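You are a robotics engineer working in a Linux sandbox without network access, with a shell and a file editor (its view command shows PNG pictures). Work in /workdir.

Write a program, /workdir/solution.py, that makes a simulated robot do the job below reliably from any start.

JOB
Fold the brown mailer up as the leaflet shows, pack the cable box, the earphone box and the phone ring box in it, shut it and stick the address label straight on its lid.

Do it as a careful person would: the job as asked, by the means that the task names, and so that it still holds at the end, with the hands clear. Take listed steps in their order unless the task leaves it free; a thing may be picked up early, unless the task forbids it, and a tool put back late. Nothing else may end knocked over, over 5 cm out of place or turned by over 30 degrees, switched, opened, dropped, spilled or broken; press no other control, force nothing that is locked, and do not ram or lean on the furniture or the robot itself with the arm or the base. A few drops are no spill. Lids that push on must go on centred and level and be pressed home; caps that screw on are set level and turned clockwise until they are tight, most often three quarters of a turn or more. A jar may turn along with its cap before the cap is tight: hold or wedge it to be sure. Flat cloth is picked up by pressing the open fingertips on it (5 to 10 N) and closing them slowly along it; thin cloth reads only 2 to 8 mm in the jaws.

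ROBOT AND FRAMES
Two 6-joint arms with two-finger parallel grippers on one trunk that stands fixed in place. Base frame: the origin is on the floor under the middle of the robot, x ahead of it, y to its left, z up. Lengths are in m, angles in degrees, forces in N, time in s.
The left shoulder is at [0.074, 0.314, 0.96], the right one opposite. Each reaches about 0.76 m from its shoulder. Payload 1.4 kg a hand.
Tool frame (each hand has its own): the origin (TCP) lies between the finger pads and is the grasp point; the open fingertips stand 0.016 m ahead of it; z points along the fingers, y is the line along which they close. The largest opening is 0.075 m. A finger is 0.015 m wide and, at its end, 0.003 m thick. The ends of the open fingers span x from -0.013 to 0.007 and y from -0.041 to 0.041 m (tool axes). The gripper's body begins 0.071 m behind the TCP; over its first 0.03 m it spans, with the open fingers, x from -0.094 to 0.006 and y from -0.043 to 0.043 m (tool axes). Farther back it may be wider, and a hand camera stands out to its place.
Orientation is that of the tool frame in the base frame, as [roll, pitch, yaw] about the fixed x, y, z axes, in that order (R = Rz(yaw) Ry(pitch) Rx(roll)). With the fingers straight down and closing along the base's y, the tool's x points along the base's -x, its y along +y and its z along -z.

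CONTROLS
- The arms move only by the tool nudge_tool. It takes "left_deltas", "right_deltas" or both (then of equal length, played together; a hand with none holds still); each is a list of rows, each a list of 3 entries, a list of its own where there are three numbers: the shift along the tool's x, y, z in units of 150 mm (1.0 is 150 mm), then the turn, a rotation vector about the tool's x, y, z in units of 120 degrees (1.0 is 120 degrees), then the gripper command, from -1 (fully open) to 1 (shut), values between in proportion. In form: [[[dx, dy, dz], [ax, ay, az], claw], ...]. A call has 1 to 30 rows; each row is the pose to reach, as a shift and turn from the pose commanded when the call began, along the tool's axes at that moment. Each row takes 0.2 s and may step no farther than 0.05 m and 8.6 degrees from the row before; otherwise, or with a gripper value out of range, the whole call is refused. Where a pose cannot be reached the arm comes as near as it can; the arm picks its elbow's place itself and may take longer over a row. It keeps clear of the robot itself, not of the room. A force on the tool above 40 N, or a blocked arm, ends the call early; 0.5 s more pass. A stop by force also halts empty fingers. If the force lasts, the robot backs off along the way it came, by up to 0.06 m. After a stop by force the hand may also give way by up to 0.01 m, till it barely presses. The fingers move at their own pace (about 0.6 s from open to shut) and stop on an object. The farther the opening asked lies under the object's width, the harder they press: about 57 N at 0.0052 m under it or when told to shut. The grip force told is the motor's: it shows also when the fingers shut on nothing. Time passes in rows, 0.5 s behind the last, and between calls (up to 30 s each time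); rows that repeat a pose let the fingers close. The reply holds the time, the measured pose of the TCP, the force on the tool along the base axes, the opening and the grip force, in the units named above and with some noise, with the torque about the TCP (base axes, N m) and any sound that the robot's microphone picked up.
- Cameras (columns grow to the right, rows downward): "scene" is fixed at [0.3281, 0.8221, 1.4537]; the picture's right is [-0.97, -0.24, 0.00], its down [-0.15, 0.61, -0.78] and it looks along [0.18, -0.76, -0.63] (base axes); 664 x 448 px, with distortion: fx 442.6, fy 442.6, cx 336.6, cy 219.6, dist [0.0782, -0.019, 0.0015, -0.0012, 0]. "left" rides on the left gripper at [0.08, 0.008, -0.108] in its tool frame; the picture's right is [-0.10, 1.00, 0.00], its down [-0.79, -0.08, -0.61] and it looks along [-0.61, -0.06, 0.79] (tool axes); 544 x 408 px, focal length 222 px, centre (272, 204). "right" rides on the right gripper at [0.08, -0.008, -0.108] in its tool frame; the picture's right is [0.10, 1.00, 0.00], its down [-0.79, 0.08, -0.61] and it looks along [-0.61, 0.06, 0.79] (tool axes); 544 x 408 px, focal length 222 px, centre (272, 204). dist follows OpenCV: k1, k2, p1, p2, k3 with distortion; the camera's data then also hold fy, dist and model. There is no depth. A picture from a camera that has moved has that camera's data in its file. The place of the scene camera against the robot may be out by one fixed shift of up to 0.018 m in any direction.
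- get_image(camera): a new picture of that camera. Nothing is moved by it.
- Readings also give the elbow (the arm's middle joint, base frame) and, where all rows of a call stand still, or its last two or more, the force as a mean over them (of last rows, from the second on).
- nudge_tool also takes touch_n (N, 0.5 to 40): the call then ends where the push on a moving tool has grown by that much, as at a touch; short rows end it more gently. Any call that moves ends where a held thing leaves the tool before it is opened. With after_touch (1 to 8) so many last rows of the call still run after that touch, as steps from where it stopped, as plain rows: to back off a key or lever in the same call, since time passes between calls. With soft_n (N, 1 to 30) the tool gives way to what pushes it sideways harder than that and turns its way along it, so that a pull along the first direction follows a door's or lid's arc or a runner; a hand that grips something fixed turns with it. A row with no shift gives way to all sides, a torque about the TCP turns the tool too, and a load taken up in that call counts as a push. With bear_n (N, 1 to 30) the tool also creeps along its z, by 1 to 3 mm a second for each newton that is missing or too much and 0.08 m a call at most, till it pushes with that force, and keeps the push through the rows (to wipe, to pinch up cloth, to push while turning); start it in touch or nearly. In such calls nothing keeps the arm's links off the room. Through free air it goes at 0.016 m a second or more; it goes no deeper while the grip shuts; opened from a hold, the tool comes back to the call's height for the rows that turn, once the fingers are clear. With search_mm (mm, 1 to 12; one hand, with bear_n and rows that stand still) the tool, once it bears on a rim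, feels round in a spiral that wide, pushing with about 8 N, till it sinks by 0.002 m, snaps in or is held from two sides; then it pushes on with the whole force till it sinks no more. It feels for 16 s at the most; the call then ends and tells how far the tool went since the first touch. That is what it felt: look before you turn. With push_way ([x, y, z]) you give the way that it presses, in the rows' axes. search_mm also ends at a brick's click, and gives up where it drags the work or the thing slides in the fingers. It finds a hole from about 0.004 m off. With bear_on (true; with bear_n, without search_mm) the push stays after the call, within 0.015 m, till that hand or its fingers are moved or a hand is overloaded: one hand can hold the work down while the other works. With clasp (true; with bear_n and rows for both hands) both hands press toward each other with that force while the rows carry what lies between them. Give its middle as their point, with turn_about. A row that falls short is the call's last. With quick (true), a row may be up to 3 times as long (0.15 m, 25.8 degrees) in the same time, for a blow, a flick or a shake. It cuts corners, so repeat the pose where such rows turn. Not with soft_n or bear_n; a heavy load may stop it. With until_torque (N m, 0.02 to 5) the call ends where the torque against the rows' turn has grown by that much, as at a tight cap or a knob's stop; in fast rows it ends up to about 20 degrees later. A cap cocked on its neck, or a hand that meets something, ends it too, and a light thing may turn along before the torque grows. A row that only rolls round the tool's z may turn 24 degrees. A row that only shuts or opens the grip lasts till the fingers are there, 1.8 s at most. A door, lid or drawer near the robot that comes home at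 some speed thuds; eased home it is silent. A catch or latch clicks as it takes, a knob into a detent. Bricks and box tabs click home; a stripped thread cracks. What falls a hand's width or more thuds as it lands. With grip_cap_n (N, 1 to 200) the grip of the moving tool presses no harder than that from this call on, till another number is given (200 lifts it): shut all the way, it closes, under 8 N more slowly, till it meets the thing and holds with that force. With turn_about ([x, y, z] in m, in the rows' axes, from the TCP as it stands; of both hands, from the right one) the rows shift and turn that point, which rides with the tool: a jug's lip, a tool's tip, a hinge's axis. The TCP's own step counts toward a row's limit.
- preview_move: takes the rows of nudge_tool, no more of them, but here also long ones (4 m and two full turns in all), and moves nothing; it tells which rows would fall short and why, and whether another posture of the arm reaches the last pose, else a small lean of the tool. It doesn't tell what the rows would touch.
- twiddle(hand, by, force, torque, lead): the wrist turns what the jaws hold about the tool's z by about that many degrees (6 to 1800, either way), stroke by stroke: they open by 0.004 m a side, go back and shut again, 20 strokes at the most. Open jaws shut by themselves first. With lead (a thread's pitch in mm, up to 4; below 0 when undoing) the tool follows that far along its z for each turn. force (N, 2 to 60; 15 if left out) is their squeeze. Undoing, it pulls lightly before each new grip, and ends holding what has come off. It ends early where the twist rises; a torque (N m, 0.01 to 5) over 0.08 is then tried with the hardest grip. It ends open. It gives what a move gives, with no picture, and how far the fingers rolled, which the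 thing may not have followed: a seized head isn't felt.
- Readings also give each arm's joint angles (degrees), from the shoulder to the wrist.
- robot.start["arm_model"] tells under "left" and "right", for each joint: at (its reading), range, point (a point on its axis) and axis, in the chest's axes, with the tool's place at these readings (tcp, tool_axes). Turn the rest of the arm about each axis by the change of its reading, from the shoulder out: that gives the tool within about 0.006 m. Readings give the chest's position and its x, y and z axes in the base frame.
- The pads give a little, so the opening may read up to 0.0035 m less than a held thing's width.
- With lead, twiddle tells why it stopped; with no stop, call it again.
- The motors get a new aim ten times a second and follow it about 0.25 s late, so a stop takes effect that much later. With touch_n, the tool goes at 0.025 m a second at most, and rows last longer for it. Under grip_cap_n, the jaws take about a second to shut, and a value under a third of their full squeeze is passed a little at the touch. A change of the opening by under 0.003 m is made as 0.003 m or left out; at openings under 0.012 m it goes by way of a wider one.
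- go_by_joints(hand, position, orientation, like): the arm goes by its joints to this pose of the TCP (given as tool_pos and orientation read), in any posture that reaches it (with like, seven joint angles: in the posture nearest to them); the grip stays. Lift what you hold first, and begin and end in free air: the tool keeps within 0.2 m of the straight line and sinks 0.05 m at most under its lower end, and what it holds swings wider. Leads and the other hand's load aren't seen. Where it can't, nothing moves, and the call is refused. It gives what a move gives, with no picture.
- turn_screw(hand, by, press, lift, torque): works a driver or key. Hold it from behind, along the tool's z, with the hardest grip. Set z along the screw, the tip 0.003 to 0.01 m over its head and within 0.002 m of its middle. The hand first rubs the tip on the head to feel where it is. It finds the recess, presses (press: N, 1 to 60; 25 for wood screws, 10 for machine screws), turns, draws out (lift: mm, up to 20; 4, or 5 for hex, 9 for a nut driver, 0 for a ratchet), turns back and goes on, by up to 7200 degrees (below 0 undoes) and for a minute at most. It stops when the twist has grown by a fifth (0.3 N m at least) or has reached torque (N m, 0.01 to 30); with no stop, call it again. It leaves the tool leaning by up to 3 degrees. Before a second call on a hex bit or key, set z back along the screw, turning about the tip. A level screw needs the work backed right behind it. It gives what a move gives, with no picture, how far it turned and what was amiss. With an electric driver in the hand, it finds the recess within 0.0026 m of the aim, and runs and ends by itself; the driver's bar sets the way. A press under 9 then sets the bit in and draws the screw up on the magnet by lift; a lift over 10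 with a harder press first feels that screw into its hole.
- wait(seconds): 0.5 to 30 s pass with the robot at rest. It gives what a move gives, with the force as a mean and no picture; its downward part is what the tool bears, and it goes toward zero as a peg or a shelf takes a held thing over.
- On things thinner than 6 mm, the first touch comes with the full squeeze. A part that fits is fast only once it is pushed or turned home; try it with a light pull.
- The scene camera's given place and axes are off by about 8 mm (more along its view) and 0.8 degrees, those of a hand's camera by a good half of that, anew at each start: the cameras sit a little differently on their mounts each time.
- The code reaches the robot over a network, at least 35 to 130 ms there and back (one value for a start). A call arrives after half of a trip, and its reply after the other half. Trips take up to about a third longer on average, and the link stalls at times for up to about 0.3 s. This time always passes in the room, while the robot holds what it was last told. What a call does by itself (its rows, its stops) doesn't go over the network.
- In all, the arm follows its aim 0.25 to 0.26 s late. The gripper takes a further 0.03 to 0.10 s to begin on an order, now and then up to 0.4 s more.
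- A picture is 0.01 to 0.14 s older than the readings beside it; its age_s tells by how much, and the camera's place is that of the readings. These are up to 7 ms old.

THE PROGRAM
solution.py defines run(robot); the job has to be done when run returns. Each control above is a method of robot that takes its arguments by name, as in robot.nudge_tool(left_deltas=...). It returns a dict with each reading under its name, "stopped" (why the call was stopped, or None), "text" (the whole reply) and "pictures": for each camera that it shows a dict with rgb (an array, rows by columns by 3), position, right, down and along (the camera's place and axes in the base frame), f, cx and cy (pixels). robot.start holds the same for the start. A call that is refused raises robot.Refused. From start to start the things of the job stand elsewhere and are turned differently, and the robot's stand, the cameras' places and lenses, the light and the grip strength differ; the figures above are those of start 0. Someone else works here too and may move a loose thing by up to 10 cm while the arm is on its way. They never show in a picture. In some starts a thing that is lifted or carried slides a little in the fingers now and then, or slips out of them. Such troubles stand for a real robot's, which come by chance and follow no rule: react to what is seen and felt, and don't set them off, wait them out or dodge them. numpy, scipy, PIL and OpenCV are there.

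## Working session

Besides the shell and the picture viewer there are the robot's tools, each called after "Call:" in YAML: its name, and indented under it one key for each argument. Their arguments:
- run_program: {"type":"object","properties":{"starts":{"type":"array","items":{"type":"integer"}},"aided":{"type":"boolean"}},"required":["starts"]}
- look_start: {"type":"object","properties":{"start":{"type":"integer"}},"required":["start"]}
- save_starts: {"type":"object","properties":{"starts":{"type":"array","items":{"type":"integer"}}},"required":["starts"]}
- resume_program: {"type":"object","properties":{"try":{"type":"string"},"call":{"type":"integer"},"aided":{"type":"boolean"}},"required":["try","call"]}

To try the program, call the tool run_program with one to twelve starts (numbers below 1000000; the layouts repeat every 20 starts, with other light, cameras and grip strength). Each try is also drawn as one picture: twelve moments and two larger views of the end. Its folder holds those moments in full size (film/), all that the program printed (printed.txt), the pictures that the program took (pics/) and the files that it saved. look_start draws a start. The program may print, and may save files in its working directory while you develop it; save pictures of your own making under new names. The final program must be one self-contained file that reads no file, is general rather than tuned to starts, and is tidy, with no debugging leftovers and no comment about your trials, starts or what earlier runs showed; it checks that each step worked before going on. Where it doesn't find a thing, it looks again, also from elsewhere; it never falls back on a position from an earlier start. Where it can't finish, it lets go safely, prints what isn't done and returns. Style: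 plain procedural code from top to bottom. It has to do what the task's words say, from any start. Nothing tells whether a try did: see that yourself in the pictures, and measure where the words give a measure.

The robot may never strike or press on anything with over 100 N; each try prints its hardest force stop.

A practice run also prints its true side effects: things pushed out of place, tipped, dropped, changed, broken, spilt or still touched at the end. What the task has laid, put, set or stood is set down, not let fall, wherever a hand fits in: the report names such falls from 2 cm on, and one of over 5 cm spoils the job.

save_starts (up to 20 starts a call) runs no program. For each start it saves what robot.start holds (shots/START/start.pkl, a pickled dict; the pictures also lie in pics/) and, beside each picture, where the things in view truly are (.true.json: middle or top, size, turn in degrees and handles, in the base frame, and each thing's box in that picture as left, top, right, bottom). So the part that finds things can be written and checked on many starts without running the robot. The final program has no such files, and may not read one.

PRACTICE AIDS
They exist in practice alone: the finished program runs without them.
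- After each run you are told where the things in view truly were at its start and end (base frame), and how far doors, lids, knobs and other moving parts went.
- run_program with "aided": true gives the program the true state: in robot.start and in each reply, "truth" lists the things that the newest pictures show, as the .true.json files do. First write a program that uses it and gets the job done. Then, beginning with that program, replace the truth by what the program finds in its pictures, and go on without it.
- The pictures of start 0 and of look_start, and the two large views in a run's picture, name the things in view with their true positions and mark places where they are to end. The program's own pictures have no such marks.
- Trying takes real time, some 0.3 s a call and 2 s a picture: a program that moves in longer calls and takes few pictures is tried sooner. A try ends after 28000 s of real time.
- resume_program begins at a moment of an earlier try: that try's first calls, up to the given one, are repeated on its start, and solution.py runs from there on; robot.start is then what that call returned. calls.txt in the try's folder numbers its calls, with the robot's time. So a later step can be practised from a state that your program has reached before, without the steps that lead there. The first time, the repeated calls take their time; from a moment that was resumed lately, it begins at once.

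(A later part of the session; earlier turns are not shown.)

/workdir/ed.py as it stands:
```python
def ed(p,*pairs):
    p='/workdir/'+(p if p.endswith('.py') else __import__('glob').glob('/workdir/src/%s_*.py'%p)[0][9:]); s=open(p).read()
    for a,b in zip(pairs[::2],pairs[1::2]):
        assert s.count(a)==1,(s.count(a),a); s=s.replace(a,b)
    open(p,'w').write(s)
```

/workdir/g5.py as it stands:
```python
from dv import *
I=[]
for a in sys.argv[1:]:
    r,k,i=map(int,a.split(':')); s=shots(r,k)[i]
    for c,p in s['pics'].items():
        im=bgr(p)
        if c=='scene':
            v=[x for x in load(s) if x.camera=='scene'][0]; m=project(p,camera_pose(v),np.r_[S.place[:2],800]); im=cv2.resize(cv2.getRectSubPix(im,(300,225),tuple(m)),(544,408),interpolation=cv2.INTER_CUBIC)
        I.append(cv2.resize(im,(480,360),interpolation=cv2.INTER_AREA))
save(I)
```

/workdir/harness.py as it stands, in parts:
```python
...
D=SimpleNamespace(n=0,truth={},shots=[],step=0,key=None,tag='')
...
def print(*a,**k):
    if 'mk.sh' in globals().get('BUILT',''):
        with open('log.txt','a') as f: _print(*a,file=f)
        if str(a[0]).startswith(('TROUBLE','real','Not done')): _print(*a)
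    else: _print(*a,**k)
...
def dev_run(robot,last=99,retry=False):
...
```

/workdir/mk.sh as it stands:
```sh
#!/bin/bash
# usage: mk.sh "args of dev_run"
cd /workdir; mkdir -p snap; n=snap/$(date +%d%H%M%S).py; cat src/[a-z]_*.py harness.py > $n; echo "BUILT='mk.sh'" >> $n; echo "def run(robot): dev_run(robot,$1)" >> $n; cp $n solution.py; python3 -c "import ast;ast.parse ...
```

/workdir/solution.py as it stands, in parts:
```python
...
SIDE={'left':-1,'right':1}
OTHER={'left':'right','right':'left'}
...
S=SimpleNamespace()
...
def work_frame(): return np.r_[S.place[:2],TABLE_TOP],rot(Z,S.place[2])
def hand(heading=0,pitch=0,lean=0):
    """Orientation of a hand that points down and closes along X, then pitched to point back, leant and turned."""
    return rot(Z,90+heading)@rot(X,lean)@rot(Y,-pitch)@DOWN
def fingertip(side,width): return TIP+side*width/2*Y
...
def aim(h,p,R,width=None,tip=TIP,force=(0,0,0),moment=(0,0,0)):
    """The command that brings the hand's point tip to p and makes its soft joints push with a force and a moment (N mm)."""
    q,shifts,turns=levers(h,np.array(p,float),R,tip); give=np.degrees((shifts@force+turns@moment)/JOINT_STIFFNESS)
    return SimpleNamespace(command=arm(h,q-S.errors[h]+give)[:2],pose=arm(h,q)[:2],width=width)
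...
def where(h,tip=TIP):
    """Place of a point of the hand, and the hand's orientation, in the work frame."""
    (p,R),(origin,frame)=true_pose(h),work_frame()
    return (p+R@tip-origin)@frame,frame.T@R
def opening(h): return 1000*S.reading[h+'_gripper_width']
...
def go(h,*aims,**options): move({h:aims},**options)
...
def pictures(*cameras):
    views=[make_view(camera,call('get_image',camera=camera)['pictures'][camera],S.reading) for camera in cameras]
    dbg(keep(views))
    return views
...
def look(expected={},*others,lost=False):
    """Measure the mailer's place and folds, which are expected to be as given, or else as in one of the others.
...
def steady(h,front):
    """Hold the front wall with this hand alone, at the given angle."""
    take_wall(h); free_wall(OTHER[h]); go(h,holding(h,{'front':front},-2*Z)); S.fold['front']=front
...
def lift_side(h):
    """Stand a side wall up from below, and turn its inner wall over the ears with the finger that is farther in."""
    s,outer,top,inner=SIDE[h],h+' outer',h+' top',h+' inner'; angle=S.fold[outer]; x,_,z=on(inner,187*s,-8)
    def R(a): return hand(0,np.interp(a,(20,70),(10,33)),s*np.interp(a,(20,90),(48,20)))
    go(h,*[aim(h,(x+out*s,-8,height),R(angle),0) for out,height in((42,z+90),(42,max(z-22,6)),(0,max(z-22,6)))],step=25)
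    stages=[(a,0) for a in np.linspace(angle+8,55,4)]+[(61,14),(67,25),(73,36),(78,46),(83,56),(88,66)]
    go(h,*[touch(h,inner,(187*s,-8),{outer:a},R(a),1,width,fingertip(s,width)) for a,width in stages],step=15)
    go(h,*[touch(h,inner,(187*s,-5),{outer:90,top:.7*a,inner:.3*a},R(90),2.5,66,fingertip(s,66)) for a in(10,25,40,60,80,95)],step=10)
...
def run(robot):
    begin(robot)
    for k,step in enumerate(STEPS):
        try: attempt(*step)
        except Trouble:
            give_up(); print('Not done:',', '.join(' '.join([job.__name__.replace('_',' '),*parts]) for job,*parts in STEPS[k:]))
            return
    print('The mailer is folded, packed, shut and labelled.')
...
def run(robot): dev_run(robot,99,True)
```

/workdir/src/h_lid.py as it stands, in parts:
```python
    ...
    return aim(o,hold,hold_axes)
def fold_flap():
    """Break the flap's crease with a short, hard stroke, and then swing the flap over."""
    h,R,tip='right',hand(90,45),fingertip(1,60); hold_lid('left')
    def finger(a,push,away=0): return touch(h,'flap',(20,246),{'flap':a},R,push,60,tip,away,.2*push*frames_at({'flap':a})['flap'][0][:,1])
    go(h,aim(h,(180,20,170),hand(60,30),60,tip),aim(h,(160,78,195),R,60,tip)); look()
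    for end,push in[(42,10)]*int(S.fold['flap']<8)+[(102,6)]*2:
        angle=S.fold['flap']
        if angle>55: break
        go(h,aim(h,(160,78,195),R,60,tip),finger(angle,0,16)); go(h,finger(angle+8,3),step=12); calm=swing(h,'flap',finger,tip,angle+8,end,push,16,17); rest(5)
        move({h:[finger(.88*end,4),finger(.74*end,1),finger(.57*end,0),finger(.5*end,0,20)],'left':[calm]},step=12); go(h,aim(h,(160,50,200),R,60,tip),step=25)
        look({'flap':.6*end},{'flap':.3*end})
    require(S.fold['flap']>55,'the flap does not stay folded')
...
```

```bash
cd /workdir; sed -n '/== 8 /,$p' runs/093_start32/log.txt | grep -v "left the tool" | cut -c1-170 | head -60; grep -h "pinch\|heard" runs/093_start{20,21,22,23,26,30,35,38}/log.txt | cut -c1-60 | tr '\n' ';' | sed 's/   //g'
```

```text
== 8 fold_ears left call 227 t 271
  28 fold_ear 172/6 [ 401 -108  -99] e [-7  7  1] front=79(+3) 
   peek 29 fold_ear [ 404 -110 -100] z753 tilt 2 back=72 lbe=172
  30 fold_ear 149/3 [ 404 -110 -100] e [-8  8  1] back=80(-1) lbe=103(+1) 
   peek 32 fold_ear [ 403 -111 -100] z751 tilt 0 lfe=172
  33 fold_ear 188/1 [ 403 -111 -100] e [-7  9  1] lfe=103(+2) 
== 9 crease_side left call 275 t 335
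   peek 34 crease_side [ 396  -85 -101] z808 tilt 39
  35 crease_side 188/6 [ 403 -109 -100] e [-7  8  1] front=91(+1) 
== 10 roll_side left call 291 t 359
   pinch 8.9 21 [-84. -12.  17.]
   pinch 8.6 27 [-85. -16.  14.]
   pinch 8.4 56 [-85. -16.  15.]
  37 roll_side 93/4 [ 403 -110 -100] e [-7  7  1] lbe=88(+1) lfe=90(+4) lo=52(+1) lt=46(+2) li=67(-2) 
   pinch 8.6 22 [-85. -16.  14.]
   pinch 8.6 28 [-85. -19.  13.]
   pinch 8.1 56 [-86. -19.  12.]
  38 roll_side 91/6 [ 404 -108  -99] e [-7  7  1] lfe=90(-1) lt=35(-7) 
   pinch 8.6 21 [-85. -16.  13.]
   pinch 9.2 9 [-85. -18.  10.]
   pinch 9.5 3 [-85. -24.   6.]
  39 roll_side 86/7 [ 402 -106  -99] e [-7  7  1] back=88(-2) 
   pinch 8.6 22 [-84. -15.  15.]
   pinch 8.4 28 [-85. -17.  13.]
   pinch 9.2 10 [-84. -18.  13.]
   pinch 8.6 18 [-84. -15.  14.]
   pinch 8.4 27 [-84. -17.  14.]
   pinch 8.1 55 [-84. -16.  15.]
  41 roll_side 84/4 [ 402 -107  -99] e [-7  7  1] lt=24(+0) li=73(-1) 
   pinch 8.4 45 [-86. -16.  15.]
   pinch 8.6 22 [-85. -18.  14.]
   pinch 8.1 54 [-85. -17.  14.]
   pinch 8.6 19 [-84. -17.  13.]
   pinch 8.4 28 [-84. -18.  13.]
   pinch 9.5 3 [-85. -22.   4.]
  43 roll_side 82/3 [ 400 -105  -98] e [-7  7  1] lbe=89(-4) 
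roll_side, try 1: the left side wall did not lock.
   snag ['roll_side:810', 'require:369']
   peek 44 snag [ 400 -105  -98] z752 tilt 0
   sync [-1.  0.  0.] [ 0.  1. -0.]
  45  168/3 [ 413 -108  -95] e [-8  7  1] front=55(+0) 
  47 roll_side 97/5 [ 416 -106  -95] e [-7  8  0] front=88(+3) 
   pinch 9.2 9 [-82. -20.  10.]
   pinch 8.6 23 [-82. -15.  14.]
   pinch 8.1 56 [-82. -15.  15.]
  48 roll_side 79/9 [ 413 -101  -94] e [-6  8  1] 
   pinch 9.2 7 [-83. -16.  12.]
   pinch 8.6 25 [-84. -18.  13.]
   pinch 8.9 10 [-83. -18.  12.]
   pinch 8.6 16 [-85. -17.  13.]
   pinch 8.4 27 [-85. -18.  12.]
   pinch 8.1 54 [-85. -16.  13.]
   pinch 9.2 8 [-84. -21.   4.]
   pinch 8.4 32 [-84. -16.  14.]
   pinch 9.2 5 [-84. -20.   5.]
   pinch 8.6 17 [-85. -16.  15.]
   pinch 8.4 26 [-84. -17.  15.]
   pinch 9.2 5 [-85. -18.   6.]
   pinch 8.1 45 [-86. -15.  15.]
   pinch 8.6 22 [-86. -18.  14.]
heard click;pinch 9.4 10 [-86. -12.  17.];pinch 8.6 29 [ 85. -10.  19.];heard click;pinch 9.4 11 [ 88. -14.  13.];heard click;pinch 9.3 10 [-89. -11.  18.];heard click;pinch 9.3 10 [ 84. -11.  16.];pinch 8.9 22 [-88. -15.  18.];heard click;pinch 9.2 14 [-89. -17.  12.];pinch 8.9 22 [ 87. -13.  17.];heard click;pinch 8.9 33 [ 87. -10.  16.];pinch 9.0 22 [-89. -11.  18.];heard click;pinch 9.4 10 [-89. -13.  14.];pinch 8.6 49 [ 83. -12.  17.];pinch 8.6 31 [ 85. -18.  14.];pinch 8.6 57 [ 85. -16.  13.];heard click;pinch 8.9 21 [-84. -16.  16.];heard click;pinch 9.3 9 [-83. -14.  17.];heard click;pinch 9.3 6 [ 86. -12.9.];pinch 8.4 50 [-86. -12.  19.];pinch 8.4 32 [-87. -14.  16.];pinch 9.2 10 [-88. -17.  14.];heard click;pinch 8.8 30 [ 87. -10.  21.];heard click;pinch 9.2 11 [ 87. -10.  19.];pinch 8.7 26 [-86. -12.  16.];pinch 8.7 26 [-87. -17.  15.];pinch 8.5 52 [-87. -15.  15.];heard click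;pinch 8.9 20 [ 86. -13.  18.];heard click;pinch 9.5 10 [ 87. -12.  15.];heard click;pinch 9.5 6 [-91. -13.  10.];pinch 8.8 28 [ 83. -14.  18.];heard click;pinch 9.2 11 [ 84. -12.  20.];
```

```bash
cd /workdir; python3 g5.py 93:32:36 93:32:37 93:32:38; grep -E "lift_side|pinch_side|seat_tabs" runs/093_start32/trace.txt | head -16 | sed -E 's/ r \[.*F/ rF/' | cut -c1-100;  grep -E "lift_side|pinch_side|seat_tabs" runs/093_start21/trace.txt | head -11 | sed -E 's/ r \[.*F/ rF/'| cut -c1-100
```

```text
298 lift_side:770 l [-184   -8   12] F[0 0 0] w0.0 rF[0 0 3] w2.4
300 lift_side:772 l [-127   -7   91] F[-1  1 -1] w65.6 rF[ 1 -1  4] w2.4
302 lift_side:773 l [-81  -8  52] F[0 0 3] w65.9 rF[0 0 2] w2.4
304 pinch_side:784 l [-74  -8  16] F[-1  0  2] w28.1 rF[1 0 4] w2.4
306 pinch_side:785 l [-87  -5  18] F[2 0 0] w8.4 rF[-1  1  0] w2.4
308 seat_tabs:791 l [-84  -6  23] F[1 1 0] w14.6 rF[0 0 2] w2.4
310 seat_tabs:791 l [-85  -6  22] F[0 0 0] w8.9 rF[0 0 2] w2.4
312 seat_tabs:791 l [-84 -12  17] F[ 0  1 14] w8.9 rF[-2  1  0] w2.4
314 seat_tabs:791 l [-85 -11  19] F[ 1  1 -1] w13.8 rF[1 0 1] w2.4
316 seat_tabs:791 l [-86 -11  19] F[0 0 0] w8.6 rF[1 0 0] w2.4
318 seat_tabs:791 l [-85 -16  14] F[ 1  0 14] w8.6 rF[-1  0  1] w2.4
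320 seat_tabs:791 l [-85 -11  20] F[ 0 -1 -1] w13.8 rF[-1  0  1] w2.4
322 seat_tabs:791 l [-86 -11  20] F[-1  0 -1] w8.4 rF[1 0 1] w2.4
324 seat_tabs:791 l [-85 -16  15] F[-1 -2 14] w8.4 rF[-1  1  0] w2.4
326 seat_tabs:793 l [-83 -12  19] F[1 1 1] w40.5 rF[0 0 3] w2.4
328 seat_tabs:793 l [-82 -17  85] F[2 1 0] w40.5 rF[-1  0  1] w2.4
298 lift_side:770 l [-181  -11   10] F[-1  1  0] w0.0 rF[0 0 1] w2.4
300 lift_side:772 l [-126   -7   90] F[-1  1 -1] w66.0 rF[0 0 1] w2.4
302 lift_side:773 l [-82  -7  52] F[1 2 2] w66.0 rF[ 0 -1  0] w2.4
304 pinch_side:784 l [-77  -6  19] F[-1  0  3] w28.8 rF[1 0 1] w2.4
306 pinch_side:785 l [-82  -4  19] F[0 1 0] w16.5 rF[1 0 1] w2.4
308 pinch_side:785 l [-83  -4  18] F[1 0 0] w16.2 rF[-1 -1  2] w2.4
310 pinch_side:785 l [-88  -5  19] F[2 0 0] w8.4 rF[-2  0  1] w2.4
312 seat_tabs:791 l [-85  -6  23] F[ 1  1 -1] w14.4 rF[-1  0  1] w2.4
314 seat_tabs:791 l [-86  -6  23] F[1 0 0] w9.0 rF[ 0 -1  2] w2.4
316 seat_tabs:791 l [-89 -11  18] F[ 0  1 13] w9.3 rF[-1 -1  0] w2.4
318 seat_tabs:793 l [-86  -7  20] F[ 0  0 -1] w40.5 rF[-1 -1  3] w2.4
```

View /workdir/v/a.png

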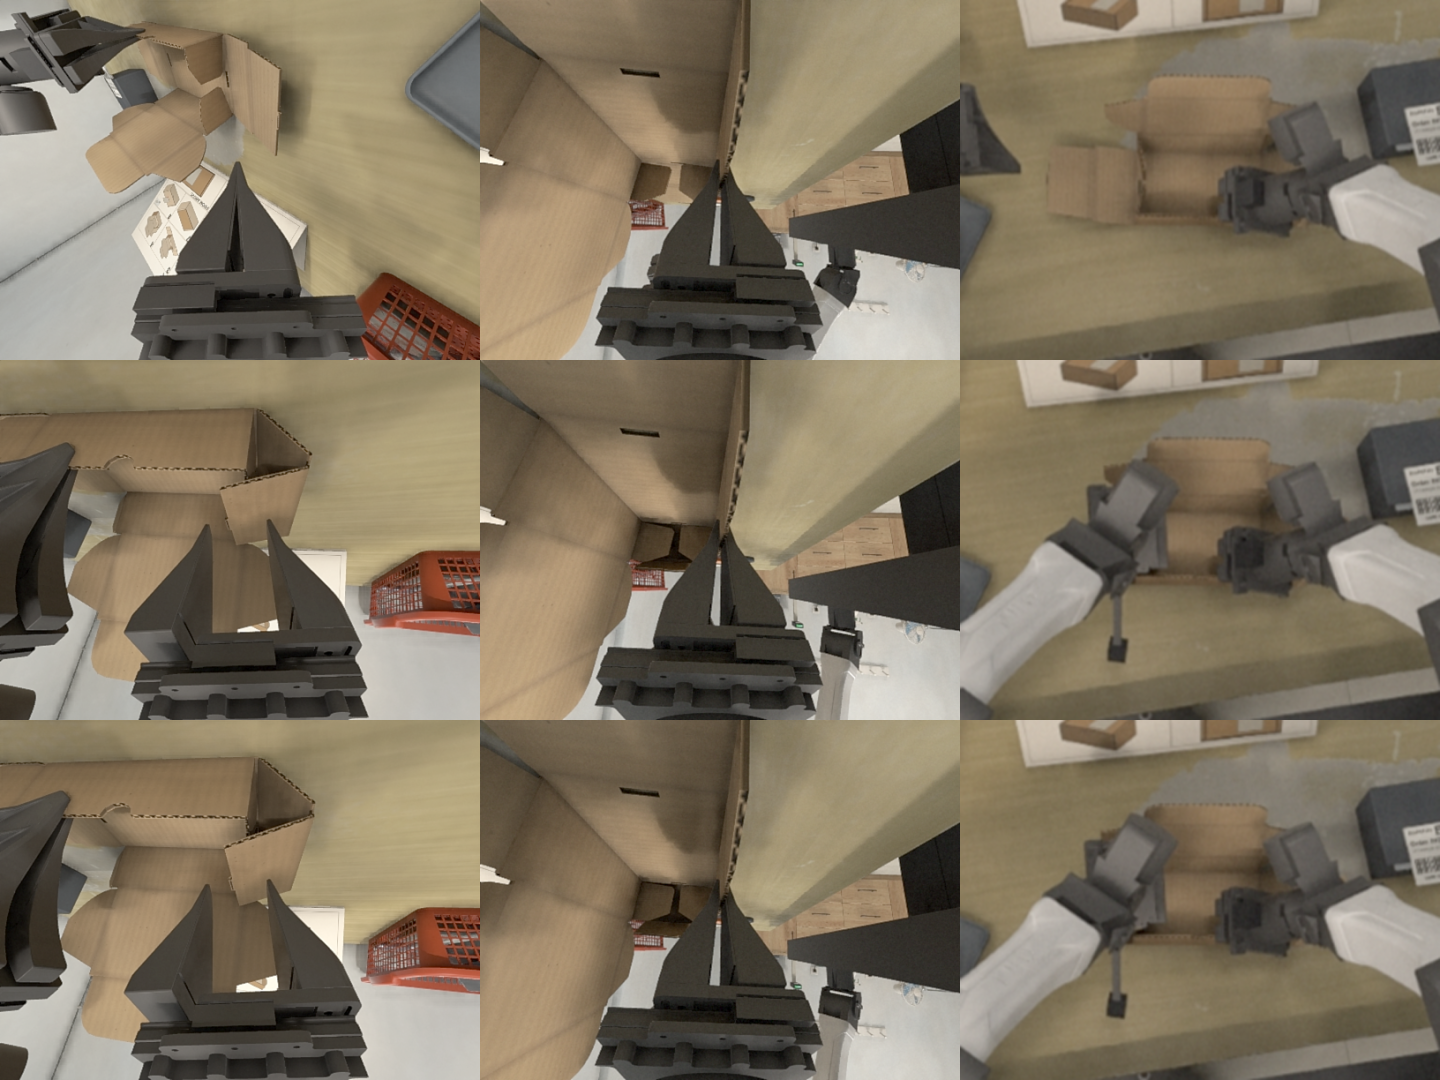

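```bash
cd /workdir; grep -n -A14 "^def pinch_side\|^def seat_tabs" runs/092_start1/solution.py | cut -c1-260 | head -24; for k in 1 2 6 4 9; do echo "# $k $(grep -c click runs/092_start$k/log.txt)"; grep -E "pinch_side|seat_tabs|roll_side" runs/092_start$k/trace.txt | head -11 | tail -7| sed -E 's/ r \[.*//' | cut -c1-100 | tr '\n' '|'; echo; done
```

```text
762:def pinch_side(h):
763-    """Press the inner wall down and against the outer one; then slide down both with a light pinch, to seat the tabs."""
764-    s,R=SIDE[h],hand(0,33); down=((55,55,41,4),(62,48,32,5),(63,36,29,5),(62,22,29,4),(62,16,29,3)); p=np.array([85*s,-5,22])
765-    go(h,*[aim(h,(x*s,-5,z),hand(0,33,s*np.interp(z,(25,52),(0,20))),width,fingertip(s,width),(-s,0,-push)) for x,z,width,push in down for _ in range(2)],step=6)
766-    go(h,*[aim(h,((90-width/2)*s,-5,z),R,width,force=-push*Z) for width,z,push in((22,17,1),(16,19,0),(0,22,0),(0,22,0)) for _ in range(2)]); S.clicked=False
767-    for _ in range(2):
768-        if 6<opening(h)<13 and not S.clicked:
769-            go(h,aim(h,where(h)[0],R,14),*[aim(h,p+6*Z,R,14)]*2); go(h,*[aim(h,p+6*Z,R,0)]*3,grip_cap_n=7); go(h,aim(h,p,R,force=-20*Z),step=6)
770-            dbg(print('   pinch',opening(h),S.reading[h+'_finger_force'],where(h)[0].round()))
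771-    p=where(h)[0]; go(h,aim(h,p,R),*[aim(h,p,R,40)]*2,grip_cap_n=200); go(h,aim(h,(80*s,-15,90),hand(0,28,10*s)))
772-def roll_side(h):
773-    """Roll a side wall over the ears until its tabs lock in the base, and press it home."""
774-    s,outer,top,inner=SIDE[h],h+' outer',h+' top',h+' inner'; locked={outer:90,top:84,inner:95,h+' back ear':90,h+' front ear':90}; steady(OTHER[h],90)
775-    def stands(): return S.fold[outer]>82 and S.fold[top]+S.fold[inner]>130
776-    for _ in range(2):
# 1 1
311 pinch_side:769 l [-91 -14  16] F[ 0  0 18] w9.0|313 pinch_side:769 l [-88 -12  20] F[ 0  0 -2] w13.9|315 pinch_side:769 l [-89 -11  21] F[1 0 0] w9.0|317 pinch_side:769 l [-91 -20   5] F[ 1  3 14] w9.3|319 pinch_side:771 l [-90 -16  10] F[0 1 1] w39.4|321 pinch_side:771 l [-81 -15  87] F[-1 -1  1] w39.4|326 roll_side:780 l [-76 -10  77] F[1 0 0] w0.0|
# 2 0
325 pinch_side:769 l [-85  -6  21] F[ 1  0 -1] w14.0|327 pinch_side:769 l [-85  -7  21] F[-1  0  0] w8.8|329 pinch_side:769 l [-86 -13  16] F[-1 -3 18] w8.8|331 pinch_side:769 l [-87  -9  20] F[ 1  1 -1] w13.8|333 pinch_side:769 l [-87  -9  20] F[ 1  1 -1] w8.8|335 pinch_side:769 l [-89 -14  15] F[ 0  0 18] w8.8|337 pinch_side:771 l [-84  -9  20] F[1 0 1] w39.8|
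# 6 0
325 pinch_side:769 l [-84 -16  18] F[ 2 -1 18] w8.7|327 pinch_side:769 l [-85  -8  24] F[ 1  1 -1] w13.8|329 pinch_side:769 l [-86  -8  24] F[1 1 0] w8.7|331 pinch_side:769 l [-85 -14  18] F[ 1 -2 19] w8.7|333 pinch_side:771 l [-84 -13  21] F[0 0 0] w39.9|335 pinch_side:771 l [-80 -18  86] F[-1  1 -1] w39.9|340 roll_side:780 l [-75 -10  77] F[0 0 0] w0.0|
# 4 2
297 pinch_side:766 l [-83  -9  17] F[1 0 0] w16.2|299 pinch_side:766 l [-86  -8  17] F[2 0 0] w8.4|301 pinch_side:769 l [-82  -7  24] F[1 0 0] w14.3|303 pinch_side:769 l [-85  -7  23] F[1 0 0] w8.7|305 pinch_side:769 l [-87 -11  19] F[-1 -1 20] w8.7|307 pinch_side:769 l [-84  -8  24] F[0 0 0] w13.7|309 pinch_side:769 l [-85  -8  25] F[0 0 0] w9.0|
# 9 2
309 pinch_side:766 l [-83  -7  15] F[ 1 -1  0] w14.7|311 pinch_side:766 l [-89  -8  16] F[ 2  1 -2] w8.4|313 pinch_side:769 l [-85  -7  24] F[0 1 0] w14.4|315 pinch_side:769 l [-87  -8  24] F[-1 -1  0] w9.2|317 pinch_side:769 l [-89 -17   4] F[ 3  3 12] w9.3|319 pinch_side:771 l [-86 -12   9] F[-1  2  0] w39.4|321 pinch_side:771 l [-82 -15  86] F[-1 -1 -1] w39.6|
```

```bash
cd /workdir; cat > mk.sh <<'E'
#!/bin/bash
# usage: mk.sh "args of dev_run" [override.py]
cd /workdir; mkdir -p snap; n=snap/$(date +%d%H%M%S).py; cat src/[a-z]_*.py harness.py $2 > $n; if [ -z "$2" ]; then echo "BUILT='mk.sh'" >> $n; fi; echo "def run(robot): dev_run(robot,$1)" >> $n; cp $n solution.py; python3 -c "import ast;ast.parse(open('solution.py').read())"
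E
cat > x1.py <<'E'
def see(h,tag,cams=('left','right')):
    pictures(*cams); T=D.truth
    print('   %s w%.1f f%.0f'%(tag,opening(h),S.reading[h+'_finger_force']),where(h)[0].round(),'F',(np.array(S.reading[h+'_ft_force'])@work_frame()[1]).round(),*['%s=%.0f%s'%(k,T[h+' '+k]['now'],'' if T[h+' '+k]['t']>D.n-3 else '?') for k in('outer','top','inner')])
def roll_side(h):
    s=SIDE[h]; steady(OTHER[h],90); look({h+' outer':S.fold[h+' outer']}); lift_side(h); see(h,'lift')
    down=((55,55,41,4),(62,48,32,5),(63,36,29,5),(62,22,29,4),(62,16,29,3))
    for x,z,width,push in down:
        go(h,*[aim(h,(x*s,-5,z),hand(0,33,s*np.interp(z,(25,52),(0,20))),width,fingertip(s,width),(-s,0,-push)) for _ in range(2)],step=6); see(h,'down')
    for width,z,push in((22,20,1),(17,22,1),(13,24,0),(9,24,0),(9,22,4),(9,22,8),(9,22,14)):
        go(h,*[aim(h,((90-width/2)*s,-5,z),hand(0,33),width,force=-push*Z) for _ in range(2)]); see(h,'pinch %s'%width)
        if S.clicked: break
    p=where(h)[0]; R=hand(0,33); go(h,aim(h,p,R),*[aim(h,p,R,40)]*2); go(h,aim(h,(80*s,-15,90),hand(0,28,10*s))); see(h,'free')
E
./mk.sh 10,False x1.py; grep "== 10" runs/093_start32/log.txt
```

```text
== 10 roll_side left call 291 t 359
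```

Call:
resume_program:
  try: "093_start32"
  call: 291
  aided: true

```text
start 32: the program ran to its end; ended at 451 s after 82 calls; force stops 0; side effects: ob box front is still touched; picture: runs/094_start32/film.png
truly, at the start (base frame, m): brown mailer middle [0.382, -0.059, 0.751], turned -68.0 degrees; cable box middle [0.459, 0.383, 0.762], turned -29.0 degrees; brown mailer inside top [0.386, -0.058, 0.753], turned -68.0 degrees; earphone box middle [0.417, 0.317, 0.762], turned -37.0 degrees; phone ring box middle [0.375, 0.251, 0.762], turned -26.0 degrees; address label middle [0.411, -0.415, 0.825], turned -90.0 degrees; brown mailer left inner wall middle [0.313, 0.109, 0.751], turned to -0.0 degrees (shut 90.0, open 0.0); picking tray middle [0.417, 0.317, 0.757], turned -32.0 degrees; brown mailer front wall middle [0.308, -0.09, 0.751], turned to 0.0 degrees (shut 90.0, open 0.0); brown mailer left front ear middle [0.268, 0.01, 0.751], turned to -0.0 degrees (shut 90.0, open 0.0); brown mailer left wall top middle [0.325, 0.08, 0.751], turned to -0.0 degrees (shut 90.0, open 0.0); brown mailer left outer wall middle [0.337, 0.05, 0.751], turned to -0.0 degrees (shut 90.0, open 0.0); brown mailer left back ear middle [0.414, 0.07, 0.751], turned to 0.0 degrees (shut 90.0, open 0.0); brown mailer right front ear middle [0.349, -0.189, 0.751], turned to -0.0 degrees (shut 90.0, open 0.0); brown mailer left lid wing middle [0.493, 0.092, 0.751], turned to 0.0 degrees (shut 90.0, open 0.0); brown mailer back wall middle [0.457, -0.029, 0.751], turned to -0.0 degrees (shut 90.0, open 0.0)
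truly, at the end (base frame, m): brown mailer middle [0.401, -0.107, 0.752], turned -99.0 degrees; cable box middle [0.459, 0.383, 0.762], turned -29.0 degrees; brown mailer inside top [0.405, -0.108, 0.753], turned -99.0 degrees; earphone box middle [0.417, 0.317, 0.762], turned -37.0 degrees; address label middle [0.411, -0.415, 0.825], turned -90.0 degrees; brown mailer left wall top middle [0.414, -0.023, 0.81], turned to 79.6 degrees (shut 90.0, open 0.0); brown mailer front wall middle [0.35, -0.099, 0.78], turned to 89.9 degrees (shut 90.0, open 0.0); brown mailer right front ear middle [0.333, -0.205, 0.779], turned to 0.0 degrees (shut 90.0, open 0.0); brown mailer left inner wall middle [0.414, -0.027, 0.783], turned to 99.6 degrees (shut 90.0, open 0.0); brown mailer left outer wall middle [0.415, -0.02, 0.781], turned to 89.6 degrees (shut 90.0, open 0.0); brown mailer left front ear middle [0.385, -0.019, 0.779], turned to 89.5 degrees (shut 90.0, open 0.0); brown mailer left lid wing middle [0.469, -0.019, 0.86], turned to 0.0 degrees (shut 90.0, open 0.0); brown mailer left back ear middle [0.443, -0.028, 0.78], turned to 89.4 degrees (shut 90.0, open 0.0); brown mailer right outer wall middle [0.383, -0.223, 0.752], turned to 0.6 degrees (shut 90.0, open 0.0); brown mailer back wall middle [0.452, -0.115, 0.781], turned to 88.8 degrees (shut 90.0, open 0.0); brown mailer lid middle [0.454, -0.116, 0.859], turned to 0.5 degrees (shut 90.0, open 0.0)
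truly, parts that move: brown mailer left inner wall turns from 90 (shut) to 0 (open) degrees: -0 at the start, -0 to 112.6 on the way, 99.6 at the end; brown mailer front wall turns from 90 (shut) to 0 (open) degrees: 0 at the start, 0 to 97 on the way, 89.9 at the end; brown mailer left front ear turns from 90 (shut) to 0 (open) degrees: -0 at the start, -0 to 172 on the way, 89.5 at the end; brown mailer left wall top turns from 90 (shut) to 0 (open) degrees: -0 at the start, -0.1 to 84.8 on the way, 79.6 at the end; brown mailer left outer wall turns from 90 (shut) to 0 (open) degrees: -0 at the start, -2.4 to 90.5 on the way, 89.6 at the end; brown mailer left back ear turns from 90 (shut) to 0 (open) degrees: 0 at the start, -44.4 to 172 on the way, 89.4 at the end; brown mailer right front ear turns from 90 (shut) to 0 (open) degrees: -0 at the start, -0 to -0 on the way, 0 at the end; brown mailer left lid wing turns from 90 (shut) to 0 (open) degrees: 0 at the start, 0 to 0 on the way, 0 at the end
resumed /workdir/st/n_358.90_0_0.pkl
== 10 roll_side left call 292 t 360
  0 roll_side 191/8 [ 404 -109 -100] e [-8  8  1] front=90(+1) back=82(-1) lfe=103(+1) lo=18(-0) rbe=-42(-1) 
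   pinch 8.9 21 [-85. -14.  15.]
   pinch 8.6 27 [-86. -14.  14.]
   pinch 8.4 56 [-85. -12.  18.]
  1 roll_side 98/4 [ 402 -109  -99] e [-8  8  1] lbe=88(+1) lfe=90(+3) lo=52(+1) lt=47(+2) li=67(-2) 
   pinch 8.9 22 [-84. -15.  15.]
   heard click
   pinch 9.5 10 [-84. -12.  17.]
  2 roll_side 89/7 [ 401 -108  -99] e [-6  8  1] back=88(-1) lfe=90(-4) lo=90(+1) lt=79(+6) li=100(-2) 
== 11 end call 373 t 451
real 230 s, began 14:25:06
```

```bash
cd /workdir; cat >> x1.py <<'E'
STEPS=[(globals()[f.__name__],*a) for f,*a in STEPS]
E
./mk.sh 10,False x1.py
```

```text
(no output)
```

Call:
resume_program:
  try: "093_start32"
  call: 291
  aided: true

```text
start 32: the program ran to its end; ended at 395 s after 69 calls; force stops 0; side effects: ob box front is still touched; picture: runs/095_start32/film.png
truly, at the start (base frame, m): brown mailer middle [0.382, -0.059, 0.751], turned -68.0 degrees; cable box middle [0.459, 0.383, 0.762], turned -29.0 degrees; brown mailer inside top [0.386, -0.058, 0.753], turned -68.0 degrees; earphone box middle [0.417, 0.317, 0.762], turned -37.0 degrees; phone ring box middle [0.375, 0.251, 0.762], turned -26.0 degrees; address label middle [0.411, -0.415, 0.825], turned -90.0 degrees; brown mailer left inner wall middle [0.313, 0.109, 0.751], turned to -0.0 degrees (shut 90.0, open 0.0); picking tray middle [0.417, 0.317, 0.757], turned -32.0 degrees; brown mailer front wall middle [0.308, -0.09, 0.751], turned to 0.0 degrees (shut 90.0, open 0.0); brown mailer left front ear middle [0.268, 0.01, 0.751], turned to -0.0 degrees (shut 90.0, open 0.0); brown mailer left wall top middle [0.325, 0.08, 0.751], turned to -0.0 degrees (shut 90.0, open 0.0); brown mailer left outer wall middle [0.337, 0.05, 0.751], turned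 to -0.0 degrees (shut 90.0, open 0.0); brown mailer left back ear middle [0.414, 0.07, 0.751], turned to 0.0 degrees (shut 90.0, open 0.0); brown mailer right front ear middle [0.349, -0.189, 0.751], turned to -0.0 degrees (shut 90.0, open 0.0); brown mailer left lid wing middle [0.493, 0.092, 0.751], turned to 0.0 degrees (shut 90.0, open 0.0); brown mailer back wall middle [0.457, -0.029, 0.751], turned to -0.0 degrees (shut 90.0, open 0.0)
truly, at the end (base frame, m): brown mailer middle [0.404, -0.11, 0.751], turned -100.0 degrees; cable box middle [0.459, 0.383, 0.762], turned -29.0 degrees; brown mailer inside top [0.408, -0.111, 0.753], turned -100.0 degrees; earphone box middle [0.417, 0.317, 0.762], turned -37.0 degrees; phone ring box middle [0.375, 0.251, 0.762], turned -26.0 degrees; address label middle [0.411, -0.415, 0.825], turned -90.0 degrees; brown mailer left wall top middle [0.418, -0.026, 0.81], turned to 80.4 degrees (shut 90.0, open 0.0); brown mailer front wall middle [0.353, -0.101, 0.78], turned to 89.7 degrees (shut 90.0, open 0.0); brown mailer right front ear middle [0.335, -0.207, 0.779], turned to 0.0 degrees (shut 90.0, open 0.0); brown mailer left front ear middle [0.39, -0.021, 0.779], turned to 89.5 degrees (shut 90.0, open 0.0); brown mailer left inner wall middle [0.418, -0.03, 0.782], turned to 98.8 degrees (shut 90.0, open 0.0); brown mailer left outer wall middle [0.419, -0.023, 0.781], turned to 89.6 degrees (shut 90.0, open 0.0); brown mailer left lid wing middle [0.473, -0.023, 0.86], turned to 0.0 degrees (shut 90.0, open 0.0); brown mailer left back ear middle [0.447, -0.031, 0.78], turned to 89.5 degrees (shut 90.0, open 0.0); brown mailer right outer wall middle [0.384, -0.226, 0.752], turned to 0.7 degrees (shut 90.0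, open 0.0); brown mailer lid middle [0.457, -0.119, 0.859], turned to 0.6 degrees (shut 90.0, open 0.0)
truly, parts that move: brown mailer left inner wall turns from 90 (shut) to 0 (open) degrees: -0 at the start, -0 to 108.6 on the way, 98.8 at the end; brown mailer front wall turns from 90 (shut) to 0 (open) degrees: 0 at the start, 0 to 90.7 on the way, 89.7 at the end; brown mailer left front ear turns from 90 (shut) to 0 (open) degrees: -0 at the start, -0 to 103 on the way, 89.5 at the end; brown mailer left wall top turns from 90 (shut) to 0 (open) degrees: -0 at the start, -0 to 89.3 on the way, 80.4 at the end; brown mailer left outer wall turns from 90 (shut) to 0 (open) degrees: -0 at the start, -0 to 90.8 on the way, 89.6 at the end; brown mailer left back ear turns from 90 (shut) to 0 (open) degrees: 0 at the start, 0 to 102.6 on the way, 89.5 at the end; brown mailer right front ear turns from 90 (shut) to 0 (open) degrees: -0 at the start, -0 to -0 on the way, 0 at the end; brown mailer left lid wing turns from 90 (shut) to 0 (open) degrees: 0 at the start, 0 to 0 on the way, 0 at the end
resumed /workdir/st/n_358.90_0_0.pkl
== 10 roll_side left call 292 t 360
  0 roll_side 188/9 [ 404 -109 -100] e [-8  8  1] front=90(+1) back=82(-1) lfe=103(+1) rbe=-42(-1) 
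   lift w65.9 f0 [-82.  -7.  52.] F [1. 1. 1.] outer=90 top=84 inner=12
   down w41.3 f3 [-72.  -8.  52.] F [ 1. -0.  5.] outer=88 top=82 inner=22
   down w32.7 f1 [-75.  -9.  45.] F [-1. -0.  4.] outer=91 top=85 inner=40
   down w28.9 f1 [-75.  -8.  33.] F [-0.  0.  3.] outer=90 top=86 inner=60
   down w28.9 f1 [-74.  -9.  20.] F [-1.  0.  2.] outer=90 top=88 inner=68
   down w28.9 f1 [-74.  -8.  16.] F [0. 0. 1.] outer=90 top=89 inner=69
   pinch 22 w22.7 f1 [-79.  -7.  17.] F [ 1.  0. -1.] outer=89 top=79 inner=88
   pinch 17 w16.7 f1 [-82.  -6.  16.] F [-0.  1.  0.] outer=89 top=74 inner=99
   pinch 13 w13.8 f0 [-85.  -5.  17.] F [ 2.  1. -2.] outer=90 top=70 inner=109
   pinch 9 w8.9 f29 [-85.  -6.  20.] F [ 2.  1. -1.] outer=90 top=75 inner=104
   pinch 9 w9.2 f6 [-86.  -8.  18.] F [ 1. -0.  1.] outer=90 top=76 inner=105
   pinch 9 w9.2 f6 [-85.  -9.  17.] F [1. 3. 6.] outer=90 top=77 inner=103
   heard click
   pinch 9 w9.5 f6 [-85. -12.  13.] F [1. 1. 9.] outer=90 top=81 inner=100
   free w40.2 f0 [-80. -16.  86.] F [ 0.  1. -1.] outer=90 top=80 inner=99
== 11 end call 360 t 395
real 97 s, began 14:54:34
```

```bash
cd /workdir; python3 - <<'E'
from ed import ed
s=open('x1.py').read()
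s=s.replace("down=((55,55,41,4),(62,48,32,5),(63,36,29,5),(62,22,29,4),(62,16,29,3))","down=((55,55,41,4),(62,48,32,5),(63,38,29,5))")
s=s.replace("((22,20,1),(17,22,1),(13,24,0),(9,24,0),(9,22,4),(9,22,8),(9,22,14))","((23,34,4),(18,29,4),(14,24,4),(9.5,20,5),(9.5,18,8),(9.5,16,10))")
open('x1.py','w').write(s)
E
./mk.sh 10,False x1.py
```

```text
(no output)
```

Call:
resume_program:
  try: "093_start32"
  call: 291
  aided: true

```text
start 32: the program ran to its end; ended at 391 s after 57 calls; force stops 0; side effects: ob box front is still touched; picture: runs/096_start32/film.png
truly, at the start (base frame, m): brown mailer middle [0.382, -0.059, 0.751], turned -68.0 degrees; cable box middle [0.459, 0.383, 0.762], turned -29.0 degrees; brown mailer inside top [0.386, -0.058, 0.753], turned -68.0 degrees; earphone box middle [0.417, 0.317, 0.762], turned -37.0 degrees; phone ring box middle [0.375, 0.251, 0.762], turned -26.0 degrees; address label middle [0.411, -0.415, 0.825], turned -90.0 degrees; brown mailer left inner wall middle [0.313, 0.109, 0.751], turned to -0.0 degrees (shut 90.0, open 0.0); picking tray middle [0.417, 0.317, 0.757], turned -32.0 degrees; brown mailer front wall middle [0.308, -0.09, 0.751], turned to 0.0 degrees (shut 90.0, open 0.0); brown mailer left front ear middle [0.268, 0.01, 0.751], turned to -0.0 degrees (shut 90.0, open 0.0); brown mailer left wall top middle [0.325, 0.08, 0.751], turned to -0.0 degrees (shut 90.0, open 0.0); brown mailer left outer wall middle [0.337, 0.05, 0.751], turned to -0.0 degrees (shut 90.0, open 0.0); brown mailer left back ear middle [0.414, 0.07, 0.751], turned to 0.0 degrees (shut 90.0, open 0.0); brown mailer right front ear middle [0.349, -0.189, 0.751], turned to -0.0 degrees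 (shut 90.0, open 0.0); brown mailer left lid wing middle [0.493, 0.092, 0.751], turned to 0.0 degrees (shut 90.0, open 0.0); brown mailer back wall middle [0.457, -0.029, 0.751], turned to -0.0 degrees (shut 90.0, open 0.0)
truly, at the end (base frame, m): brown mailer middle [0.405, -0.11, 0.751], turned -100.0 degrees; cable box middle [0.459, 0.383, 0.762], turned -29.0 degrees; brown mailer inside top [0.409, -0.111, 0.753], turned -100.0 degrees; earphone box middle [0.417, 0.317, 0.762], turned -37.0 degrees; phone ring box middle [0.375, 0.251, 0.762], turned -26.0 degrees; address label middle [0.411, -0.415, 0.825], turned -90.0 degrees; brown mailer left wall top middle [0.42, -0.026, 0.81], turned to 79.4 degrees (shut 90.0, open 0.0); brown mailer front wall middle [0.354, -0.101, 0.78], turned to 89.4 degrees (shut 90.0, open 0.0); brown mailer right front ear middle [0.336, -0.207, 0.779], turned to 0.0 degrees (shut 90.0, open 0.0); brown mailer left front ear middle [0.391, -0.021, 0.779], turned to 89.5 degrees (shut 90.0, open 0.0); brown mailer left inner wall middle [0.419, -0.03, 0.783], turned to 99.7 degrees (shut 90.0, open 0.0); brown mailer left outer wall middle [0.42, -0.023, 0.781], turned to 89.6 degrees (shut 90.0, open 0.0); brown mailer left lid wing middle [0.475, -0.022, 0.86], turned to 0.0 degrees (shut 90.0, open 0.0); brown mailer left back ear middle [0.449, -0.031, 0.78], turned to 89.5 degrees (shut 90.0, open 0.0); brown mailer right outer wall middle [0.386, -0.226, 0.752], turned to 0.7 degrees (shut 90.0, open 0.0); brown mailer lid middle [0.458, -0.119, 0.859], turned to 0.7 degrees (shut 90.0, open 0.0)
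truly, parts that move: brown mailer left inner wall turns from 90 (shut) to 0 (open) degrees: -0 at the start, -0 to 106.4 on the way, 99.7 at the end; brown mailer front wall turns from 90 (shut) to 0 (open) degrees: 0 at the start, 0 to 90.7 on the way, 89.4 at the end; brown mailer left front ear turns from 90 (shut) to 0 (open) degrees: -0 at the start, -0 to 102.6 on the way, 89.5 at the end; brown mailer left wall top turns from 90 (shut) to 0 (open) degrees: -0 at the start, -0 to 88.4 on the way, 79.4 at the end; brown mailer left outer wall turns from 90 (shut) to 0 (open) degrees: -0 at the start, -0 to 90.7 on the way, 89.6 at the end; brown mailer left back ear turns from 90 (shut) to 0 (open) degrees: 0 at the start, 0 to 102.6 on the way, 89.5 at the end; brown mailer right front ear turns from 90 (shut) to 0 (open) degrees: -0 at the start, -0 to -0 on the way, 0 at the end; brown mailer left lid wing turns from 90 (shut) to 0 (open) degrees: 0 at the start, 0 to 0 on the way, 0 at the end
resumed /workdir/st/n_358.90_0_0.pkl
== 10 roll_side left call 292 t 360
  0 roll_side 190/8 [ 404 -109 -100] e [-8  8  1] front=90(+1) back=82(-1) lfe=103(+1) rbe=-42(-1) 
   lift w65.9 f0 [-81.  -7.  52.] F [1. 1. 1.] outer=91 top=82 inner=11
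   down w41.3 f3 [-72.  -8.  52.] F [-1. -0.  4.] outer=88 top=82 inner=20
   down w32.1 f1 [-77. -10.  41.] F [-0.  0.  3.] outer=90 top=84 inner=50
   down w29.4 f1 [-75. -10.  34.] F [0. 0. 3.] outer=89 top=87 inner=59
   pinch 23 w22.7 f1 [-79. -10.  29.] F [1. 1. 1.] outer=89 top=88 inner=72
   stop stopped in row 2 (left hand): the held thing left the tool; the comman
   pinch 18 w18.1 f1 [-83. -11.  22.] F [-1. -0.  3.] outer=89 top=77 inner=93
   pinch 14 w12.4 f2 [-84. -11.  21.] F [ 1. -1.  4.] outer=90 top=69 inner=106
   heard click
   stop stopped in row 2 (left hand): the held thing left the tool; the comman
   pinch 9.5 w9.5 f3 [-86. -10.  18.] F [-0.  1.  6.] outer=90 top=80 inner=100
   free w40.5 f0 [-81. -18.  84.] F [1. 1. 0.] outer=90 top=79 inner=100
== 11 end call 348 t 391
real 82 s, began 14:57:51
```

```bash
cd /workdir; grep -h -E "fold_flap" runs/093_start{20,21,22,23,26,30,38}/log.txt | grep -E "==|flap=" | sed -E 's/\[[^]]*\]//g; s/ +/ /g; s/fold_flap//; s/z75. tilt .//' | tr '\n' ';' | sed 's/==/\n/g' | cut -c1-300; echo; awk '$1>=668 && $1<=760' runs/093_start35/trace.txt | cut -c1-110
```

```text
 19  call 647 t 669; peek 82   flap=30; 83  124/11 e flap=11(+3) ; peek 84   flap=100; 85  126/7 e flap=58(-1) ;
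 19  call 621 t 650; peek 77   flap=65; 78  127/4 e flap=35(-1) ; peek 79   flap=114; 80  129/6 e flap=45(+2) ; peek 81   flap=114; 82  127/4 e flap=67(-1) ;
 19  call 657 t 658; peek 80   flap=30; 81  141/10 e flap=14(+3) ; peek 82   flap=109; 83  136/6 e flap=63(-4) ;
 19  call 645 t 706; peek 77   flap=50; 78  146/10 e flap=29(+3) ; peek 79   flap=112; 80  131/14 e flap=65(+4) ;
 19  call 617 t 635; peek 76   flap=45; 77  165/9 e flap=24(+3) ; peek 78   flap=115; 79  182/5 e flap=67(-1) ;
 19  call 665 t 697; peek 81   flap=31; 82  144/10 e front=90(+3) flap=13(+5) ; peek 83   flap=106; 84  148/8 e flap=61(-22) ; peek 85   flap=110; 86  137/8 e flap=65(-40) ; peek 91   flap=67; 92  135/12 e flap=45(+6) ; peek 93   flap=110; 94  141/9 e flap=65(+10) ;
 19  call 643 t 643; peek 79   flap=49; 80  178/2 e flap=26(+2) ; peek 81   flap=107; 82  173/3 e flap=62(+0) ;

668 fold_flap:900 l [-61  52  98] F[0 1 0] w2.1 r [161 108 196] F[ 0 -2 -1] w60.1
673 fold_flap:904 l [-62  52  98] F[0 0 0] w2.1 r [ 23 107 195] F[0 0 1] w60.1
675 fold_flap:904 l [-61  52  98] F[-1 -1 -1] w2.1 r [ 21  79 193] F[0 4 1] w59.8
677 swing:889 l [-62  53  98] F[-1 -5  0] w2.4 r [ 22  55 187] F[1 6 3] w59.5
679 swing:889 l [-62  55  98] F[ 0 -4  0] w2.2 r [ 29  21 172] F[0 4 5] w60.3
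681 swing:889 l [-62  55  98] F[ 0 -4  0] w2.2 r [ 29  21 172] F[1 3 2] w60.3
682 fold_flap:904 l [-62  55  98] F[ 0 -4  1] w2.2 r [ 29  21 172] F[0 3 3] w60.3
685 fold_flap:905 l [-61  52  98] F[1 0 0] w2.1 r [ 22  82 197] F[-2 -1 -1] w60.1
687 fold_flap:905 l [-61  52  98] F[ 0 -1  0] w2.1 r [160  81 198] F[0 1 0] w60.1
692 fold_flap:904 l [-62  52  98] F[0 0 0] w2.1 r [ 21  93 202] F[ 1 -2 -2] w60.1
694 fold_flap:904 l [-61  52  98] F[ 1 -2 -1] w2.1 r [ 22  67 191] F[-2  5  0] w59.8
696 swing:889 l [-63  53  98] F[ 1 -5  0] w2.1 r [ 21  42 184] F[1 2 2] w60.0
698 swing:889 l [-63  54  98] F[-1 -1 -1] w2.1 r [ 22  36 176] F[-1  3  3] w59.8
700 swing:889 l [-62  54  98] F[-1 -2  1] w2.1 r [ 23  35 167] F[-3  4  4] w60.0
702 swing:889 l [-60  53  98] F[-1  1  0] w2.1 r [ 24  36 156] F[-1  1  3] w60.1
704 swing:889 l [-60  52  98] F[-1  0  0] w2.1 r [ 28  36 147] F[-1 -1  3] w60.1
705 fold_flap:904 l [-61  52  98] F[-1  0  0] w2.1 r [ 28  36 147] F[0 0 3] w60.1
708 fold_flap:905 l [-62  53  98] F[0 0 0] w2.1 r [ 23  62 199] F[ 2 -4 -1] w60.1
710 fold_flap:905 l [-62  53  98] F[ 0  0 -1] w2.1 r [158  82 198] F[0 2 0] w60.1
715 fold_flap:904 l [-62  52  98] F[0 0 0] w2.1 r [ 22  71 203] F[ 0 -2 -1] w60.1
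717 fold_flap:904 l [-62  52  98] F[0 0 0] w2.1 r [ 24  44 179] F[0 1 2] w60.1
719 swing:889 l [-63  53  98] F[ 0 -1  0] w2.1 r [ 29  31 161] F[0 1 2] w60.0
721 swing:889 l [-62  54  98] F[-1  1  2] w2.1 r [ 31  29 147] F[0 1 0] w60.1
723 swing:889 l [-61  53  98] F[0 0 0] w2.1 r [ 38  35 134] F[0 0 0] w60.1
724 fold_flap:904 l [-61  53  98] F[0 0 0] w2.1 r [ 38  35 134] F[ 0 -1  0] w60.1
727 fold_flap:905 l [-62  53  98] F[0 1 1] w2.1 r [ 22  63 200] F[ 2 -2 -1] w60.1
729 fold_flap:905 l [-62  53  98] F[ 0 -1  0] w2.1 r [160  79 198] F[0 1 0] w60.1
735 back_away:1016 l [-62  52  98] F[ 1 -1  0] w2.1 r [204  76 237] F[-1  0  0] w74.1
737 let_go:912 l [-140   53  137] F[ 1 -2 -1] w40.0 r [204  76 237] F[0 0 0] w74.1
740 park:467 l [-277 -169  232] F[ 0 -1 -2] w40.0 r [368 -42 235] F[0 0 0] w74.1
745 hold_lid:879 l [-142   55  140] F[ 1 -2  0] w50.1 r [370 -40 236] F[1 0 0] w74.1
750 hold_lid:880 l [-62  52  99] F[0 1 0] w50.1 r [366 -39 237] F[0 0 0] w74.1
752 hold_lid:880 l [-61  51  99] F[0 0 0] w2.1 r [366 -40 237] F[1 1 0] w74.1
754 fold_flap:900 l [-61  51  99] F[0 0 0] w2.1 r [160 107 196] F[ 1 -3 -2] w60.1
759 fold_flap:904 l [-59  52  99] F[-1  0  1] w2.1 r [ 22  77 204] F[ 2 -1 -2] w60.1
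```

```bash
cd /workdir; python3 g5.py 93:35:85 93:35:86 93:35:87 93:35:88 93:35:93
```

```text
(no output)
```

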